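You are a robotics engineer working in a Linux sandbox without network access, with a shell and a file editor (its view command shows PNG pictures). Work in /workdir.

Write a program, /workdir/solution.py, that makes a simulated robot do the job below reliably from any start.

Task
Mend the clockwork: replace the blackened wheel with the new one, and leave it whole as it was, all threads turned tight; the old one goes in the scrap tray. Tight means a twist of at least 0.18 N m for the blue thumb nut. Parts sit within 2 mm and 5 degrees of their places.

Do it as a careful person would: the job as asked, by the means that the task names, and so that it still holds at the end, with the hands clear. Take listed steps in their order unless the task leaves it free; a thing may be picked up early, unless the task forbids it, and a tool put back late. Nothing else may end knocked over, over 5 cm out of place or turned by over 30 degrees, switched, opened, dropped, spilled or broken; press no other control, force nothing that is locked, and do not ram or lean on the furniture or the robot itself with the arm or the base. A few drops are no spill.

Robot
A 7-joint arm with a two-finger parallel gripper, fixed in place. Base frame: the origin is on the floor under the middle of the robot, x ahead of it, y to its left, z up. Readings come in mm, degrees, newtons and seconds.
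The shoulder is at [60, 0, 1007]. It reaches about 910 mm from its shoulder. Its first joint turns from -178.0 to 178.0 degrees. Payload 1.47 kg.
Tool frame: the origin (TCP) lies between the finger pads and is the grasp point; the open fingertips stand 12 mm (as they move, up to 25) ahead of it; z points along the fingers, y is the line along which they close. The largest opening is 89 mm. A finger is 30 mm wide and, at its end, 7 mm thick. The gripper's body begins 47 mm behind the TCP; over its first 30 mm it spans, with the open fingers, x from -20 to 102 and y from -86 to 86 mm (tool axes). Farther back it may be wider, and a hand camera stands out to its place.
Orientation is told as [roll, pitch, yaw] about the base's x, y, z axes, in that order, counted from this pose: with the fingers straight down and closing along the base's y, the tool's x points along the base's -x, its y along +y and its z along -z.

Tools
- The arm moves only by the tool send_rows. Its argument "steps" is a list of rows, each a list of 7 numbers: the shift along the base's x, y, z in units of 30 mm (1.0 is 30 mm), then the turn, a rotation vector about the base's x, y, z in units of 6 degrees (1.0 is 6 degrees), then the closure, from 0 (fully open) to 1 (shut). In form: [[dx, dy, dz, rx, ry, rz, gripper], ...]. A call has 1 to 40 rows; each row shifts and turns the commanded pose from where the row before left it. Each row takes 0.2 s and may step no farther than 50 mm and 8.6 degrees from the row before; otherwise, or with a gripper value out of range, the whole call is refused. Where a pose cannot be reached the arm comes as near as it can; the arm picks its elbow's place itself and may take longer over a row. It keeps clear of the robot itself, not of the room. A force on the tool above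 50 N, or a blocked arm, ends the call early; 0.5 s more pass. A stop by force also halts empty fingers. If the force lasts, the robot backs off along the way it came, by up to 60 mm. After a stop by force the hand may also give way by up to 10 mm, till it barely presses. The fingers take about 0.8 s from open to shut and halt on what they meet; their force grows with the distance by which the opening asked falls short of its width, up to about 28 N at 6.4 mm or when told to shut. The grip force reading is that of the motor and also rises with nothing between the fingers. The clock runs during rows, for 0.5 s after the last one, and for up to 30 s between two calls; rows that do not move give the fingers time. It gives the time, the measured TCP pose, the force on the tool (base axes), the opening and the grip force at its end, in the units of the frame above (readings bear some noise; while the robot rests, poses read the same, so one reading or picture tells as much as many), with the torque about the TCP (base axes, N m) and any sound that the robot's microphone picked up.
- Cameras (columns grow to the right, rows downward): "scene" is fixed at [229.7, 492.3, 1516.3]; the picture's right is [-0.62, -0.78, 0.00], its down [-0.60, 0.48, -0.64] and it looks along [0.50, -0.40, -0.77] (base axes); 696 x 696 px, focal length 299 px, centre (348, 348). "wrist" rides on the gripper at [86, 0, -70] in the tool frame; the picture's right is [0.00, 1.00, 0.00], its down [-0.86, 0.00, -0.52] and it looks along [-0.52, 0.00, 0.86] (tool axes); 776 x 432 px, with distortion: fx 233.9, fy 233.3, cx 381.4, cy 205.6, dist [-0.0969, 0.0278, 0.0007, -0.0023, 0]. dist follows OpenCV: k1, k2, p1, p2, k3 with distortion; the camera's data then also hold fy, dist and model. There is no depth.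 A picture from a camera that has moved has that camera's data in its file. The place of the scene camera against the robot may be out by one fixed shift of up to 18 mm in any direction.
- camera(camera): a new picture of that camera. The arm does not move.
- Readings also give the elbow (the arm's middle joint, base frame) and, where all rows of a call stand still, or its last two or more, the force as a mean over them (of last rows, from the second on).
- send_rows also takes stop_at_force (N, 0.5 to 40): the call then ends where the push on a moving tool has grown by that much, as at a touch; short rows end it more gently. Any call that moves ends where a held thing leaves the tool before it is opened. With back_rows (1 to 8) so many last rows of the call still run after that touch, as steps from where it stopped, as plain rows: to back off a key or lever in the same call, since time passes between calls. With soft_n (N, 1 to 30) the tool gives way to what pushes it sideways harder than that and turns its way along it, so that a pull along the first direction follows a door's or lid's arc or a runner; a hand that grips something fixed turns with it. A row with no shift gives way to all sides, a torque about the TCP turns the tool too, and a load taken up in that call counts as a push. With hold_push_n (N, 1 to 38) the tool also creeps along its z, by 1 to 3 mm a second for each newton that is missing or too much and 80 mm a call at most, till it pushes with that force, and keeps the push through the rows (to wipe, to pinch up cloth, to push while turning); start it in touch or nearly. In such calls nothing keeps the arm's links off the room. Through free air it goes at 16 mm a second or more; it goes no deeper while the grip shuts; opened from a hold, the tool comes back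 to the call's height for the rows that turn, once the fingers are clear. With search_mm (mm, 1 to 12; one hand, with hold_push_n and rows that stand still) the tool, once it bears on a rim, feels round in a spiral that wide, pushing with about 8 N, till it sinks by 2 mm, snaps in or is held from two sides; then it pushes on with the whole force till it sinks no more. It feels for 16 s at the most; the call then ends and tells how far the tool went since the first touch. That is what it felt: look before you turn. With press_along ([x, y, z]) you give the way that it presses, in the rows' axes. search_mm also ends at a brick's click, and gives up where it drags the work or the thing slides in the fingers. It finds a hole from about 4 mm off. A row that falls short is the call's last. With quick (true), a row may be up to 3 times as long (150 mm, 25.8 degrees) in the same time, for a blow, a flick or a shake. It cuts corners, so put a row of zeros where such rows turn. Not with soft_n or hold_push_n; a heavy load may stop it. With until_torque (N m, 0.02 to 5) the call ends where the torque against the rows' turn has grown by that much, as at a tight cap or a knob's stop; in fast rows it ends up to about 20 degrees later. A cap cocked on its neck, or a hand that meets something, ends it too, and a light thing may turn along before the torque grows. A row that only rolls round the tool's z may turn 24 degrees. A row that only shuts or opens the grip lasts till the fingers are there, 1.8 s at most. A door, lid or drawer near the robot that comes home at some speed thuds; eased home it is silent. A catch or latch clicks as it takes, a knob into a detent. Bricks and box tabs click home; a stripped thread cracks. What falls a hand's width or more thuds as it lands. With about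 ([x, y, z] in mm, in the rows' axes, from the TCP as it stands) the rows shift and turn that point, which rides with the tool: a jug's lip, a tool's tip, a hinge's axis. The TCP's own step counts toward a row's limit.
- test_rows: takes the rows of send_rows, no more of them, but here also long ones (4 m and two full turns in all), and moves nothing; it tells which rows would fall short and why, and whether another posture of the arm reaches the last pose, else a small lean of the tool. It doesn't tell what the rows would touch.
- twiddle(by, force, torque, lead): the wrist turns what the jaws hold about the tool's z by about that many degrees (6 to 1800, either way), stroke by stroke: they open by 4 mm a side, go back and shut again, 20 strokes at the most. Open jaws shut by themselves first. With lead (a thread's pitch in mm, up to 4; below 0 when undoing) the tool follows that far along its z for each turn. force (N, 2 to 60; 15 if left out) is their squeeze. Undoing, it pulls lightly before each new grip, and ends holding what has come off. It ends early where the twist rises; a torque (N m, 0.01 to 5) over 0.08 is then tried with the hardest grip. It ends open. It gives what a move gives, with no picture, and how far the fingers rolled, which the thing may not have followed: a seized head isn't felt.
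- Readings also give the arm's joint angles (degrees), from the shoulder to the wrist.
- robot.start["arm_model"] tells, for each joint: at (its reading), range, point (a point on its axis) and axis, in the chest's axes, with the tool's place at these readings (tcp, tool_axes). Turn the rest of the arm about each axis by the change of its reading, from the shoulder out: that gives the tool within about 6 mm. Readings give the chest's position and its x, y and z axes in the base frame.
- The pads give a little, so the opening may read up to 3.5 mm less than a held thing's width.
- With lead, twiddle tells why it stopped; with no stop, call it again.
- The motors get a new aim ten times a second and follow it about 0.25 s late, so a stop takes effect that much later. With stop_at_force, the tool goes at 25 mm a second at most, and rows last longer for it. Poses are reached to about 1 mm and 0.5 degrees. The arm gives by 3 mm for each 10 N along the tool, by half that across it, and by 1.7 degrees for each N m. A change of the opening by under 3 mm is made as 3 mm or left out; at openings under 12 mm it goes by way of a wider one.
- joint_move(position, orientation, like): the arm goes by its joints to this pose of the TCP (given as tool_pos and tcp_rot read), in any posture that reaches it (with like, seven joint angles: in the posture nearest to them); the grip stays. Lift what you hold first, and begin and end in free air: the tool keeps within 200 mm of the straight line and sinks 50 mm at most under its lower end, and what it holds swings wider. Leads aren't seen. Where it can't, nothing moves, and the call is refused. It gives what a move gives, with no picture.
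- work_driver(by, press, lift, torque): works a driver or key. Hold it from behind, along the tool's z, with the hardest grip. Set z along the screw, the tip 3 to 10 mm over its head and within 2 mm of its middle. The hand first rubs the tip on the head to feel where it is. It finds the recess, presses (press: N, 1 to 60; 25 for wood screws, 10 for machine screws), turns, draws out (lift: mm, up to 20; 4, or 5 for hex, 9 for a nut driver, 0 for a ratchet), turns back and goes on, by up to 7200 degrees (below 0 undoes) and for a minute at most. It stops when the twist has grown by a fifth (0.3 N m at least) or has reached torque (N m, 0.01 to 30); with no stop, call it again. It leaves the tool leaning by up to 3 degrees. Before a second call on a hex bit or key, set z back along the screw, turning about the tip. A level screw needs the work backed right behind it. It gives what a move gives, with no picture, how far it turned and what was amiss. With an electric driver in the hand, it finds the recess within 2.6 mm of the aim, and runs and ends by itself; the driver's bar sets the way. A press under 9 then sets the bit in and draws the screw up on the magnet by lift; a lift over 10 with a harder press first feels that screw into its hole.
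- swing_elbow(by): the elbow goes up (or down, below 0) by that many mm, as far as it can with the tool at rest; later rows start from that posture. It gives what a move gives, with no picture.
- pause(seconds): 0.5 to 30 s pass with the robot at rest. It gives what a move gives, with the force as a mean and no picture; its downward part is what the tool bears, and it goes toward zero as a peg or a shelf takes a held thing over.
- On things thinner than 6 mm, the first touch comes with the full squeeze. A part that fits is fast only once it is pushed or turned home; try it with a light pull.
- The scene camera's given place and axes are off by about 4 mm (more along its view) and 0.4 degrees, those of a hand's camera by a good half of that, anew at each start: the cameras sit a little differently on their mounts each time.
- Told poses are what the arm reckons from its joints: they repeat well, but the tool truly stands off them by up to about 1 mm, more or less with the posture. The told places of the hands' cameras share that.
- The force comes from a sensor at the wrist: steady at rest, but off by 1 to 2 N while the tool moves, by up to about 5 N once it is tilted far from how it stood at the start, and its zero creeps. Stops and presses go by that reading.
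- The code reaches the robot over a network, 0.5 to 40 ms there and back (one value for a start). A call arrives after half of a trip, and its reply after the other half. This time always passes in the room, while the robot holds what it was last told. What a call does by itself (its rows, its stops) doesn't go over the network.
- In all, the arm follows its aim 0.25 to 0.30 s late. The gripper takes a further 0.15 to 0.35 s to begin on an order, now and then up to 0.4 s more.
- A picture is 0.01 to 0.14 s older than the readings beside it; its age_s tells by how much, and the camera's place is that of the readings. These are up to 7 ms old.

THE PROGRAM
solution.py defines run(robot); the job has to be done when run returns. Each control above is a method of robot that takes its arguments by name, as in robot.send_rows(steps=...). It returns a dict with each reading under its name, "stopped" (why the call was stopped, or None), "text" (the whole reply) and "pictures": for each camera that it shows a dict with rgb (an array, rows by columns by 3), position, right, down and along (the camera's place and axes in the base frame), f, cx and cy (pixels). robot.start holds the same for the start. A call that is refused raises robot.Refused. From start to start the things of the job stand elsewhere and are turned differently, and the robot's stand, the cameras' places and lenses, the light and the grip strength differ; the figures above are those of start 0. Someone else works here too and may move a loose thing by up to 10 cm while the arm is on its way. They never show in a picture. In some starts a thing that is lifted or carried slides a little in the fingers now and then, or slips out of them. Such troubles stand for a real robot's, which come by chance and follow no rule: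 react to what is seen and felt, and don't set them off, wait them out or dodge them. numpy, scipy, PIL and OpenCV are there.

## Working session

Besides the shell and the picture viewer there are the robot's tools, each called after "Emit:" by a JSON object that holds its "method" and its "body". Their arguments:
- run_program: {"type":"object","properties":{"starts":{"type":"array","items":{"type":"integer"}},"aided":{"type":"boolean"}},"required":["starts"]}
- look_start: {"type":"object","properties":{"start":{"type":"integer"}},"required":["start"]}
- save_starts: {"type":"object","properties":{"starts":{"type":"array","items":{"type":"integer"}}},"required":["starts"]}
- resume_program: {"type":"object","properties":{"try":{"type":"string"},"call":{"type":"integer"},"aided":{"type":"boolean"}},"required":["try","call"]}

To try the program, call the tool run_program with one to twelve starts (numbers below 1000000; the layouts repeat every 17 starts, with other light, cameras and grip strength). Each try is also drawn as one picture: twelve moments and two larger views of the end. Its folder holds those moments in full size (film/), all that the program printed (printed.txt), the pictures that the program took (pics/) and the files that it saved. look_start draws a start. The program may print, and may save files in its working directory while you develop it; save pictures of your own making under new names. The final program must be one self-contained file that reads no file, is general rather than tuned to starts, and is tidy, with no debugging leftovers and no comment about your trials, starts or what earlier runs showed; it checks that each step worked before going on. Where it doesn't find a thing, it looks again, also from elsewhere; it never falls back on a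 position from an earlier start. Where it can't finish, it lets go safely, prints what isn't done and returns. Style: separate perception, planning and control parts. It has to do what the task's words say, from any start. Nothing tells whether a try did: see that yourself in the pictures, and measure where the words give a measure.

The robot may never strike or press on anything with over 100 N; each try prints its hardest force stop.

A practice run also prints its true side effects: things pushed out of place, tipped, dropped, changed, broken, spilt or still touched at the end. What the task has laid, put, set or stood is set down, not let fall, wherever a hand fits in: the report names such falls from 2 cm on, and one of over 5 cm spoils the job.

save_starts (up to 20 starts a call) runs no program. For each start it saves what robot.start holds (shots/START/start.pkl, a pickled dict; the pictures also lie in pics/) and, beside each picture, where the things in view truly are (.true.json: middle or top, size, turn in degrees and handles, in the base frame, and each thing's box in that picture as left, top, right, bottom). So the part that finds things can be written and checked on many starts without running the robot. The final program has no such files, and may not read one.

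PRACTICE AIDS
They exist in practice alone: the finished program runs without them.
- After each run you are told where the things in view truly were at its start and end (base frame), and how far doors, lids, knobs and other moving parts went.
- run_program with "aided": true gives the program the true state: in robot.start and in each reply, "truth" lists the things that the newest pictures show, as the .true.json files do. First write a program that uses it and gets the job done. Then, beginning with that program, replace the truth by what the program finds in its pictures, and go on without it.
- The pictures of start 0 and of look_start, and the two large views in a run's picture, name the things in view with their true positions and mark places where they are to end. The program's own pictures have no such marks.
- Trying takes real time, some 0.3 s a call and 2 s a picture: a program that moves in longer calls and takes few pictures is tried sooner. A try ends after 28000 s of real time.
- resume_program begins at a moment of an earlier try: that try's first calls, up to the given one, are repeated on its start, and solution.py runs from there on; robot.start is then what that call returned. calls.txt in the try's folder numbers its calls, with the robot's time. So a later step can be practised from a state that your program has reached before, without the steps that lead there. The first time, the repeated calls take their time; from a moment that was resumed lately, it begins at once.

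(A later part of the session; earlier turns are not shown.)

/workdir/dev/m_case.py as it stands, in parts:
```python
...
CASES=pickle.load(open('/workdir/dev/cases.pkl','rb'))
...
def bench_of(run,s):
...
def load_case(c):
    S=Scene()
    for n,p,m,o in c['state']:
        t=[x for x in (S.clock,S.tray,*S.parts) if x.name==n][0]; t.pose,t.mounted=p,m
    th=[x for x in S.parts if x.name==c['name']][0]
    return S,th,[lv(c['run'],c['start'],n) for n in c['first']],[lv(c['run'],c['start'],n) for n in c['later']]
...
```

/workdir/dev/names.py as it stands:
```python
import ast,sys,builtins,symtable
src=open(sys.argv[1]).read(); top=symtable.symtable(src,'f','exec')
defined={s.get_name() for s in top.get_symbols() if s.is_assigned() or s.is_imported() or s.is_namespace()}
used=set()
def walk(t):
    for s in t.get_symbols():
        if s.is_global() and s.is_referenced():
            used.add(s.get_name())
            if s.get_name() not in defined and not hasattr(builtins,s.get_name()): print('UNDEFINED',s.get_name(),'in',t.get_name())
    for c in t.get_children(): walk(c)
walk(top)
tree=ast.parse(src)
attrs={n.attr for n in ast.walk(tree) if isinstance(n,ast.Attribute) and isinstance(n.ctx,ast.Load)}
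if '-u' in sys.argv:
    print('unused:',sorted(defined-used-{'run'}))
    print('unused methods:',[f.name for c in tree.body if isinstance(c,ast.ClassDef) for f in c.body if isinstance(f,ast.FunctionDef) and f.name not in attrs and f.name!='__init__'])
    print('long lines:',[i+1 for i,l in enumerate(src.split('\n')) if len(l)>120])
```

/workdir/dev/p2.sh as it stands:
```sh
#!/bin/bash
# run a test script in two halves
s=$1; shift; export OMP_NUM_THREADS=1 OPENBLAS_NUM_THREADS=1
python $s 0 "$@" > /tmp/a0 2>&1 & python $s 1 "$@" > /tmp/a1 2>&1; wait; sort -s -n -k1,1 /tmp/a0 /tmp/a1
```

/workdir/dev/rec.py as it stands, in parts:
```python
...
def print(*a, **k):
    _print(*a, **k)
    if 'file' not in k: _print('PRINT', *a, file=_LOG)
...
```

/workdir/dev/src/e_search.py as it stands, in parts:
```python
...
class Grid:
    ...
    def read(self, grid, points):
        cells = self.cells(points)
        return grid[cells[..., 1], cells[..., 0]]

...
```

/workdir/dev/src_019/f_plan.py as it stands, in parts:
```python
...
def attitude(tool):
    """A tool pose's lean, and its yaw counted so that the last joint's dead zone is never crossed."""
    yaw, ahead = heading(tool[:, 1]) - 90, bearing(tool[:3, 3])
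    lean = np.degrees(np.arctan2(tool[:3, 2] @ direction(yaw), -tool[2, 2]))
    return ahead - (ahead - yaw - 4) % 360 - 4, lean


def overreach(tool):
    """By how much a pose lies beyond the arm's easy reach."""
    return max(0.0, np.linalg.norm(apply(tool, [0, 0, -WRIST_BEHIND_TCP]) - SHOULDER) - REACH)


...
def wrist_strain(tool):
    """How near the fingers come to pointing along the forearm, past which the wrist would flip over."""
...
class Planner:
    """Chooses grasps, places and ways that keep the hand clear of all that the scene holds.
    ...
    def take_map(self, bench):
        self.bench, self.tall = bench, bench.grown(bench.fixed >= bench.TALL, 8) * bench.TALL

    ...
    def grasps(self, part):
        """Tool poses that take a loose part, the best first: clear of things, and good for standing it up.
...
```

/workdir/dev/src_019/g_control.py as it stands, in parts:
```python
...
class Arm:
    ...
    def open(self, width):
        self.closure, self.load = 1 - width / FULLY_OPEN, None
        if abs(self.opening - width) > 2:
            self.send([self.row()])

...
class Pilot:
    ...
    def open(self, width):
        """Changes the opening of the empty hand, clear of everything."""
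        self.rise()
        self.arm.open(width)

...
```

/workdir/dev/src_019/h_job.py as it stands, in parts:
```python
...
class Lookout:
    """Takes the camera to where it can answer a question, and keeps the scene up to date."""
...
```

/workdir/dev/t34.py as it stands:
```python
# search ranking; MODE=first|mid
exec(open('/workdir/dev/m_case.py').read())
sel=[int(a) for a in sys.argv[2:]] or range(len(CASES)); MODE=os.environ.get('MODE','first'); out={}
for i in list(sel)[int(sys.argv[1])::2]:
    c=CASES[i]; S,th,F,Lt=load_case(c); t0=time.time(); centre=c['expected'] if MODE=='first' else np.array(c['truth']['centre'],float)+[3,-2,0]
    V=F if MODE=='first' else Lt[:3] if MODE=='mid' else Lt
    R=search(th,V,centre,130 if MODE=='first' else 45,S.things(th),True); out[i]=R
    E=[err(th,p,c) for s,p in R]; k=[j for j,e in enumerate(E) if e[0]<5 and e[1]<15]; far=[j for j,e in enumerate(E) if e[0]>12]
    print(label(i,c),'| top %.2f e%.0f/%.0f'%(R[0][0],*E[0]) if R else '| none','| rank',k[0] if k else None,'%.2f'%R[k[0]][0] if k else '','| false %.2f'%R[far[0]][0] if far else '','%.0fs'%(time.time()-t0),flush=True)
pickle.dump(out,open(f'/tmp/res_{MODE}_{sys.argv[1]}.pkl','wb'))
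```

```bash
cd /workdir
cat > /tmp/t.py <<'E'
exec(open('/workdir/dev/m_case.py').read())
c=CASES[6]; S,th,F,Lt=load_case(c); P=Planner(S); P.take_map(bench_of(c['run'],c['start'])); th.pose=c['pose']; th.overturned=True
for t in P.grasps(th)[:3]: print(t[:3,3].round(),np.round(attitude(t)),overreach(t),wrist_strain(t))
E
python /tmp/t.py; sed -n 294,302p runs/019_start202/log.txt | cut -c1-250; grep -n "fell short" -B2 runs/019_start20[02]/log.txt | grep "move<" | cut -c1-250; sed -n 272,277p runs/019_start202/calls.txt | cut -c1-600
```

```text
[751.  72. 833.] [-238.  -56.] 0.0 0.0
[751.  71. 834.] [-238.  -52.] 0.0 0.0
[752.  70. 834.] [-238.  -48.] 0.0 0.0
    track_clock [] (0.76, [687.3  46.  779.5] y-18.7 t0.0)  1.1s
DEV fit 0.26 [753.6  61.8 822.3] y39.0 t146.8 [-0.5 -0.3 -1.1] local [61. 34. 38.] 636e756d70792e5f636f72652e6d756c746961727261790a5f7265636f6e7374727563740a70300a28636e756d70790a6e6461727261790a70310a2849300a7470320a635f636f646563730a656e636f64650a7
#272 open<open<pick_up t 418.1 [748.5, 95.9, 904.3] [0.1, -0.2, -25.3] F [-0.46, 0.42, -0.86] T [-0.08, -0.06, 0.02] op 36.3 0.0 j7 -140.1  
#273 test_rows can_reach<first_in_reach<pick_up every row is in reach
#274 test_rows can_reach<travel<approach every row is in reach
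#275 move<_dev_move<travel t 419.7 [746.6, 92.5, 903.1] [0.1, 6.7, -50.2] F [-0.4, 0.5, -0.4] T [-0.06, -0.03, 0.02] op 36.3 0.1 j7 -120.4  
PRINT Setback: a move fell short (out of reach).
#276 wait<_p0<_pers t 421.2 [746.5, 92.5, 903.1] [0.1, 6.6, -50.1] F [-0.34, 0.26, -0.64] T [-0.02, -0.02, 0.02] op 36.3 0.1 j7 -120.5  
#277 open<open<views_from t 422.8 [746.5, 92.6, 903.1] [0.1, 6.6, -50.1] F [-0.34, 0.25, -0.63] T [-0.01, -0.06, 0.01] op 88.9 0.0 j7 -120.5  
runs/019_start200/log.txt-899-#784 move<_dev_move<travel t 1223.3 [672.6, 274.1, 902.3] [0.3, 11.8, -22.5] F [-0.3, 1.9, -0.8] T [-0.26, -0.03, 0.04] op 36.8 0.0 j7 -131.2  
runs/019_start202/log.txt-299-#275 move<_dev_move<travel t 419.7 [746.6, 92.5, 903.1] [0.1, 6.7, -50.2] F [-0.4, 0.5, -0.4] T [-0.06, -0.03, 0.02] op 36.3 0.1 j7 -120.4  
runs/019_start202/log.txt-338-#309 move<_dev_move<travel t 445.5 [746.7, 92.2, 903.2] [-0.2, 6.2, -50.3] F [-0.3, 0.4, -1.0] T [-0.05, -0.02, 0.02] op 37.2 0.2 j7 -120.4  
runs/019_start202/log.txt-377-#343 move<_dev_move<travel t 471.2 [746.7, 91.7, 903.2] [0.0, 7.7, -57.0] F [-0.1, -0.1, -0.6] T [0.01, 0.01, 0.03] op 36.7 0.1 j7 -119.6  
runs/019_start202/log.txt-415-#376 move<_dev_move<travel t 494.6 [747.1, 94.3, 903.6] [0.4, 6.3, -49.5] F [-0.4, 0.4, -0.7] T [-0.04, -0.02, 0.03] op 37.2 0.0 j7 -126.0  
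runs/019_start202/log.txt-544-#488 move<_dev_move<travel t 591.9 [747.0, 92.9, 902.3] [-0.1, 6.2, -50.4] F [-0.3, 0.6, -0.9] T [-0.07, 0.0, 0.04] op 37.6 0.1 j7 -121.6  
272 418.1 s send_rows
273 418.3 s test_rows
274 418.3 s test_rows
275 419.7 s send_rows
276 421.2 s pause
277 422.8 s send_rows
```

```bash
cd /workdir; ls dev dev/src; wc -l dev/src/*.py; cat dev/build.sh
```

```text
dev:
a.png
b.png
build.sh
cases.pkl
cases.py
d13.pkl
ed.py
f.sh
geo.py
l.sh
lib0.py
lib1.py
m0.png
m1.png
m2.png
m_case.py
m_core.py
mock.py
mont.py
mounts.pkl
names.py
p.sh
p2.sh
rec.py
s.sh
shapefit.py
src
src_016
src_018
src_019
t1.py
t10.py
t11.py
t12.py
t13.py
t14.py
t15.py
t16.py
t17.py
t18.py
t19.py
t2.py
t20.py
t21.py
t22.py
t23.py
t24.py
t25.py
t26.py
t27.py
t28.py
t29.py
t3.py
t30.py
t31.py
t32.py
t33.py
t34.py
t35.py
t36.py
t4.py
t5.py
t6.py
t7.py
t8.py
t9.py
vm.py
x1.py
x_drop.py
x_flip.py

dev/src:
a_head.py
b_solids.py
c_things.py
d_vision.py
e_search.py
f_plan.py
g_control.py
h_job.py
   59 dev/src/a_head.py
  114 dev/src/b_solids.py
  189 dev/src/c_things.py
  203 dev/src/d_vision.py
  326 dev/src/e_search.py
  320 dev/src/f_plan.py
  176 dev/src/g_control.py
  453 dev/src/h_job.py
 1840 total
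#!/bin/bash
# build.sh [final | extra dev files...]
cd /workdir
if [ "$1" = final ]; then cat dev/src/*.py > solution.py; else cat dev/src/*.py "$@" dev/rec.py > solution.py; fi
python -m py_compile solution.py && python dev/names.py solution.py && wc -l solution.py
```

```bash
cd /workdir; cat dev/src/a_head.py dev/src/b_solids.py dev/src/c_things.py
```

```text
"""Mend the clockwork: swap the blackened wheel for the new one and do the thumb nuts up again.

The file has five parts: the shapes of the things, perception, planning, control and the job.
Lengths are in mm and angles in degrees; a pose is a 4 x 4 matrix in the base frame.
"""
from copy import copy
from functools import cached_property, lru_cache
from itertools import product

import cv2
import numpy as np
from scipy.spatial.transform import Rotation

UP = np.array([0.0, 0.0, 1.0])
FINGERS_DOWN = np.diag([-1.0, 1.0, -1.0])


def pose_of(position=(0, 0, 0), rotation=np.eye(3)):
    pose = np.eye(4)
    pose[:3, :3], pose[:3, 3] = rotation, position
    return pose


def turn(vector):
    return cv2.Rodrigues(np.radians(np.asarray(vector, float)))[0]


def flat_pose(x, y, z, yaw=0.0):
    return pose_of((x, y, z), turn(yaw * UP))


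def apply(pose, points):
    return np.asarray(points) @ pose[:3, :3].T + pose[:3, 3]


def inverse(pose):
    return pose_of(-pose[:3, 3] @ pose[:3, :3], pose[:3, :3].T)


def shifted(pose, shift):
    return pose_of(pose[:3, 3] + shift, pose[:3, :3])


def heading(vector):
    return np.degrees(np.arctan2(vector[1], vector[0]))


def direction(angle):
    return turn(angle * UP)[:, 0]


def tilt_of(pose):
    return np.degrees(np.arccos(np.clip(pose[2, 2], -1, 1)))


def wrapped(angle, period=360.0):
    return (angle + period / 2) % period - period / 2


# ======================================================================================
# Shapes
# ======================================================================================

SPACING = 2.5
SKIN = 0.3
ALL, OUTLINE, SHARP = "all edges", "all but the holes", "all but toothed rims"


@lru_cache(maxsize=None)
def circle(x, y, z, radius):
    """Points, tangents and outward normals along a level circle."""
    count = max(10, int(2 * np.pi * radius / SPACING))
    angle = np.arange(count) * 2 * np.pi / count
    out = np.stack([np.cos(angle), np.sin(angle), np.zeros(count)], 1)
    return out * radius + [x, y, z], np.cross(UP, out), out


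def segment(start, end):
    """Points and tangents along a straight edge."""
    span = np.subtract(end, start)
    count = max(2, int(np.linalg.norm(span) / SPACING))
    points = start + span * ((np.arange(count) + 0.5) / count)[:, None]
    return points, np.tile(span / np.linalg.norm(span), (count, 1))


def crossing(start, step, low, high):
    """Between which fractions of its length a line lies between two bounds."""
    step = np.where(np.abs(step) < 1e-9, 1e-9, step)
    first, second = (low - start) / step, (high - start) / step
    return np.minimum(first, second), np.maximum(first, second)


class Cylinder:
    """An upright cylinder; `holes` are (x, y, radius). A thin one shows only its outline."""

    def __init__(self, x, y, radius, low, high, holes=(), drawn=True, toothed=False):
        self.centre, self.radius, self.low, self.high = np.array([x, y, 0.0]), radius, low, high
        self.holes, self.drawn, self.toothed = holes, drawn, toothed

    def corners(self):
        return np.concatenate([circle(*self.centre[:2], z, self.radius)[0] for z in (self.low, self.high)])

    def edges(self, eye, detail):
        found, thick = [], self.high - self.low > 6
        for z, face_seen in ((self.high, eye[2] > self.high), (self.low, eye[2] < self.low)):
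            points, tangents, out = circle(*self.centre[:2], z, self.radius)
            wall_seen = np.sum((eye - points) * out, 1) > 0
            keep = (wall_seen | face_seen) if thick else (wall_seen != face_seen)
            keep &= not (self.toothed and detail == SHARP)
            found.append((points[keep], tangents[keep]))
            if face_seen and detail != OUTLINE:
                found += [circle(self.centre[0] + x, self.centre[1] + y, z, r)[:2] for x, y, r in self.holes]
        towards = (eye - self.centre) * [1, 1, 0]
        distance = np.linalg.norm(towards)
        if thick and distance > 3 * self.radius:
            for side in (-1, 1):
                angle = heading(towards) + side * np.degrees(np.arccos(self.radius / distance))
                foot = self.centre + self.radius * direction(angle)
                found.append(segment(foot + self.low * UP, foot + self.high * UP))
        return found

    def hides(self, points, eye):
        ray = eye - points
        enter, leave = crossing(points[:, 2], ray[:, 2], self.low + SKIN, self.high - SKIN)
        enter, leave = np.maximum(enter, 0), np.minimum(leave, 1)
        offset, flat = (points - self.centre)[:, :2], ray[:, :2]
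        nearest = np.clip(-np.sum(offset * flat, 1) / (np.sum(flat * flat, 1) + 1e-9), enter, leave)
        gap = np.linalg.norm(offset + nearest[:, None] * flat, axis=1)
        return (enter < leave) & (gap < self.radius - SKIN)


class Box:
    """A box between two corners; `holes` are (x, y, radius). Its level edges are drawn."""

    def __init__(self, low, high, holes=(), drawn=True):
        self.low, self.high = np.array(low, float), np.array(high, float)
        self.holes, self.drawn = holes, drawn

    def corners(self):
        return np.array(list(product(*zip(self.low, self.high))))

    def edges(self, eye, detail):
        (x0, y0, z0), (x1, y1, z1) = self.low, self.high
        corners = np.array([[x0, y0, 0], [x1, y0, 0], [x1, y1, 0], [x0, y1, 0], [x0, y0, 0]])
        found, thick = [], z1 - z0 > 6
        for z, face_seen in ((z1, eye[2] > z1), (z0, eye[2] < z0)):
            for start, end in zip(corners[:-1], corners[1:]):
                wall_seen = (eye - start) @ np.cross(end - start, UP) > 0
                if (wall_seen or face_seen) if thick else (wall_seen != face_seen):
                    found.append(segment(start + z * UP, end + z * UP))
            if face_seen and detail != OUTLINE:
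                found += [circle(x, y, z, r)[:2] for x, y, r in self.holes]
        return found

    def hides(self, points, eye):
        enter, leave = crossing(points, eye - points, self.low + SKIN, self.high - SKIN)
        return np.maximum(enter.max(1), 0) < np.minimum(leave.min(1), 1)


def hidden(solids, points, eye):
    """Which points the solids hide from the eye, all in one frame."""
    return np.any([solid.hides(points, eye) for solid in solids], axis=0)


def outline(solids, pose, eye, detail=ALL):
    """Points and tangents, in the base frame, of the edges that a thing shows to the eye."""
    eye = apply(inverse(pose), eye)
    found = [edge for solid in solids if solid.drawn for edge in solid.edges(eye, detail)]
    points, tangents = (np.concatenate(part) for part in zip(*found))
    keep = ~hidden(solids, points, eye)
    return apply(pose, points[keep]), tangents[keep] @ pose[:3, :3].T


BENCH = 780.0
STUDS = (-72.0, 72.0)
PINS = (-32.0, 0.0, 32.0)
PLATE_TOP, PILLAR_TOP, PIN_TOP, BRIDGE_TOP, STUD_TOP, CLOCK_TOP = 26.0, 57.0, 63.0, 65.0, 75.0, 78.0
PITCH, THREAD_LENGTH = 1.0, 6.0
TRAY_FLOOR = 4.0
FULLY_OPEN = 88.7
PAD_HALF_WIDTH = 15.0
BRASS, COPPER, STEEL = ((0.5, 1), (0, 0.42)), ((0.3, 0.72), (0, 0.45)), ((0.64, 1.2), (0.4, 1.3))
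BLACKENED, BLUE, RED = ((0.78, 1.2), (0.35, 1)), ((0.6, 3), (0.65, 5)), ((0, 0.6), (0.1, 0.6))


def fingertips(opening):
    """How far the fingertips stand ahead of the TCP."""
    return float(np.interp(opening, [16, 26, 40, 60, FULLY_OPEN], [25.1, 24.9, 24.1, 21.0, 12.1]))


def hand_shape(opening):
    """The fingers and the gripper's body, in the tool frame."""
    tip, solids = fingertips(opening), [Box((-23, -48, -170), (23, 48, -44))]
    for front, back, thickness in ((0, 18, 7), (18, 38, 12), (38, 52, 22), (52, 80, 46)):
        for side in (-1, 1):
            near, far = sorted((side * (opening / 2 - 0.5), side * (opening / 2 + thickness)))
            solids.append(Box((-PAD_HALF_WIDTH, near, tip - back), (PAD_HALF_WIDTH, far, tip - front)))
    return solids


@lru_cache(maxsize=None)
def hand_points(opening):
    """Points that fill the hand, with its knuckles, its camera and the wrist, in the tool frame."""
    knuckles = 60 + 0.3 * opening
    boxes = hand_shape(opening) + [Box((-15, -knuckles, -90), (15, knuckles, -47)),
                                   Box((20, -25, -100), (102, 25, -47)), Box((-55, -55, -300), (55, 55, -150))]
    clouds = []
    for box in boxes:
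        spacing = 6 if box.high[2] > -30 else 10
        counts = np.clip((box.high - box.low) // spacing + 2, 2, 8).astype(int)
        clouds.append(list(product(*map(np.linspace, box.low, box.high, counts))))
    return np.concatenate(clouds)


class Thing:
    """Something on the bench: its shape, its looks, and where it was last seen.

    `period` is the turn about its axis after which it looks the same (0 if it is round).
    `rests` are the tilts at which it can lie on a level surface.
    `paints` are (points, tint); a tint bounds the green and the blue as shares of the red.
    """

    def __init__(self, name, solids, radius, height, period, rests=(0,), paints=()):
        self.name, self.solids, self.radius, self.height = name, solids, radius, height
        self.period, self.rests, self.paints = period, rests, paints
        self.pose, self.mounted, self.doubtful = None, False, False

    @property
    def is_long(self):
        return self.radius > 5 * self.height

    def middle(self, pose=None):
        return apply(self.pose if pose is None else pose, [0, 0, self.height / 2])

    def corners(self, pose):
        return apply(pose, np.concatenate([solid.corners() for solid in self.solids]))

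    def underside(self, pose):
        return self.corners(pose)[:, 2].min()


class Part(Thing):
    """A piece of the clockwork that the robot handles; its first solid is its main body.

    `seat` is its place in the clockwork, and `entry` the height at which it meets its pin or stud.
    The fingers take it by its neck, which begins at the height `neck`, or by its rim if it lies overturned.
    """

    def __init__(self, *shape, seat, entry, neck, neck_width, **looks):
        super().__init__(*shape, **looks)
        self.seat, self.entry, self.neck, self.neck_width = np.array(seat), entry, neck, neck_width
        self.mounted, self.overturned = True, False

    @property
    def width(self):
        return 2 * self.solids[0].radius if self.overturned else self.neck_width

    @property
    def opening(self):
        return self.width + 12


def rings(radius, *heights):
    return np.concatenate([circle(0, 0, z, radius)[0] for z in heights])


def wheel(name, pin, radius, face, hole_radius, pinion, tint):
    """A toothed disc with five holes, a hub of the same metal above it and a steel pinion below."""
    hub, top, back = 5.75, 30.2, face - 3
    holes = [(*(0.615 * radius * direction(angle)[:2]), hole_radius) for angle in range(0, 360, 72)]
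    solids = [Cylinder(0, 0, radius, back, face, holes, toothed=True),
              Cylinder(0, 0, hub, face, top, [(0, 0, 1.8)]),
              Cylinder(0, 0, pinion, 0, back, [(0, 0, 2.1)], toothed=True)]
    rests = (0, heading((radius - pinion, back)), heading((hub - radius, top - face)), 180)
    paints = [(rings(0.87 * radius, back, face), tint), (rings(4, top), tint), (rings(4, 0), STEEL)]
    return Part(name, solids, radius + 1, 30.0, 72, rests=rests, paints=paints,
                seat=(pin, 0, PLATE_TOP), entry=PIN_TOP, neck=max(17.0, face + 2), neck_width=2 * hub)


def thumb_nut(name, stud):
    solids = [Cylinder(0, 0, 12.45, 2.7, 12.7, [(0, 0, 3.2)]), Cylinder(0, 0, 7, 0, 2.7, [(0, 0, 4.0)])]
    return Part(name, solids, 13, 13.0, 0, rests=(0, 90, 180),
                paints=[(rings(9, 2.7, 12.7), BLUE)],
                seat=(stud, 0, BRIDGE_TOP), entry=STUD_TOP, neck=2.0, neck_width=25.0)


def bridge():
    holes = [(x, 0, 2.8) for x in PINS] + [(x, 0, 4.2) for x in STUDS]
    return Part("bridge", [Box((-83.7, -7.9, 0.3), (83.7, 7.9, 7.8), holes)], 84, 8.0, 180, rests=(0, 90),
                seat=(0, 0, PILLAR_TOP), entry=STUD_TOP, neck=1.2, neck_width=16.0)


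def clockwork(whole):
    """The plate with what is fixed to it, and if whole with its bridge and nuts.

    The origin is on the bench under the middle pin; x runs from the worn wheel to the silver one.
    """
    solids = [Box((-85.6, -33.8, 23), (85.6, 93.5, PLATE_TOP)), Box((-80, -28, 0), (80, 88, 23), drawn=False),
              Cylinder(-32, 47.2, 40, 27.1, 29.3), Cylinder(-32, 47.2, 17.9, 29.3, 48.2),
              Cylinder(-32, 47.2, 11.5, 48.2, 51.1), Cylinder(45, 50, 17.1, 33.6, 35.6)]
    solids += [Cylinder(x, 0, 5.7, PLATE_TOP, PILLAR_TOP) for x in STUDS]
    solids += [Cylinder(x, 0, 1.5, PLATE_TOP, PIN_TOP, drawn=False) for x in PINS]
    solids += [Cylinder(-32, 47.2, 3, 51.1, 62, drawn=False)]
    if whole:
        solids += [Box((-83.7, -7.9, 57.3), (83.7, 7.9, 64.8), [(x, 0, 2.8) for x in PINS]),
                   Box((-58, -24, PLATE_TOP), (53, 24, 42), drawn=False)]
        solids += [Cylinder(x, 0, 12.45, 67.7, 77.7, [(0, 0, 3.2)]) for x in STUDS]
    else:
        solids += [Cylinder(x, 0, 3, PILLAR_TOP, STUD_TOP, drawn=False) for x in STUDS]
    return Thing("clockwork", solids, 127, CLOCK_TOP, 360)


def scrap_tray():
    return Thing("scrap tray", [Box((-49, -44, 1), (49, 44, 22))], 67, 22.0, 180, paints=[(rings(34, 22), RED)])


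class Scene:
    """What the robot knows of the bench."""

    def __init__(self):
        self.clock, self.tray, self.bridge = clockwork(False), scrap_tray(), bridge()
        self.old = wheel("blackened wheel", PINS[0], 25.6, 8.2, 5.0, 7.2, BLACKENED)
        self.new = wheel("new wheel", PINS[0], 25.6, 8.2, 5.0, 7.2, BRASS)
        self.copper = wheel("copper wheel", PINS[1], 23.3, 14.2, 4.65, 6.2, COPPER)
        self.silver = wheel("silver wheel", PINS[2], 20.5, 20.3, 3.85, 7.7, STEEL)
        self.nuts = [thumb_nut("first thumb nut", STUDS[0]), thumb_nut("second thumb nut", STUDS[1])]
        self.parts = [self.old, self.new, self.copper, self.silver, self.bridge, *self.nuts]
        self.new.mounted = False

    def seat_of(self, part):
        return self.clock.pose @ pose_of(part.seat)

    def rise_of(self, part):
        return part.pose[2, 3] - self.seat_of(part)[2, 3]

    def is_seated(self, part, rest=0.0):
        return part.mounted and not part.doubtful and self.rise_of(part) < rest + 2.5

    def seat_is_free_for(self, part):
        return not any(other.mounted and np.array_equal(other.seat, part.seat)
                       for other in self.parts if other is not part)

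    def is_in_tray(self, part):
        middle = apply(inverse(self.tray.pose), part.middle())
        return bool(np.all(np.abs(middle) < self.tray.solids[0].high + [-12, -12, 6]))

    def put_clock(self, pose):
        """Records the clockwork's pose; the parts on it go along."""
        before, self.clock.pose = self.clock.pose, pose
        for part in self.parts:
            if part.mounted:
                part.pose = self.seat_of(part) if part.pose is None else pose @ inverse(before) @ part.pose

    def things(self, *but):
        return [thing for thing in (self.clock, self.tray, *self.parts) if thing.pose is not None and thing not in but]

    def screens(self, thing):
        """The shapes and poses of what stands near enough to hide some of a thing."""
        return [(other.solids, other.pose) for other in self.things(thing, self.tray)
                if np.linalg.norm(other.middle() - thing.middle()) < other.radius + thing.radius + 40]
```

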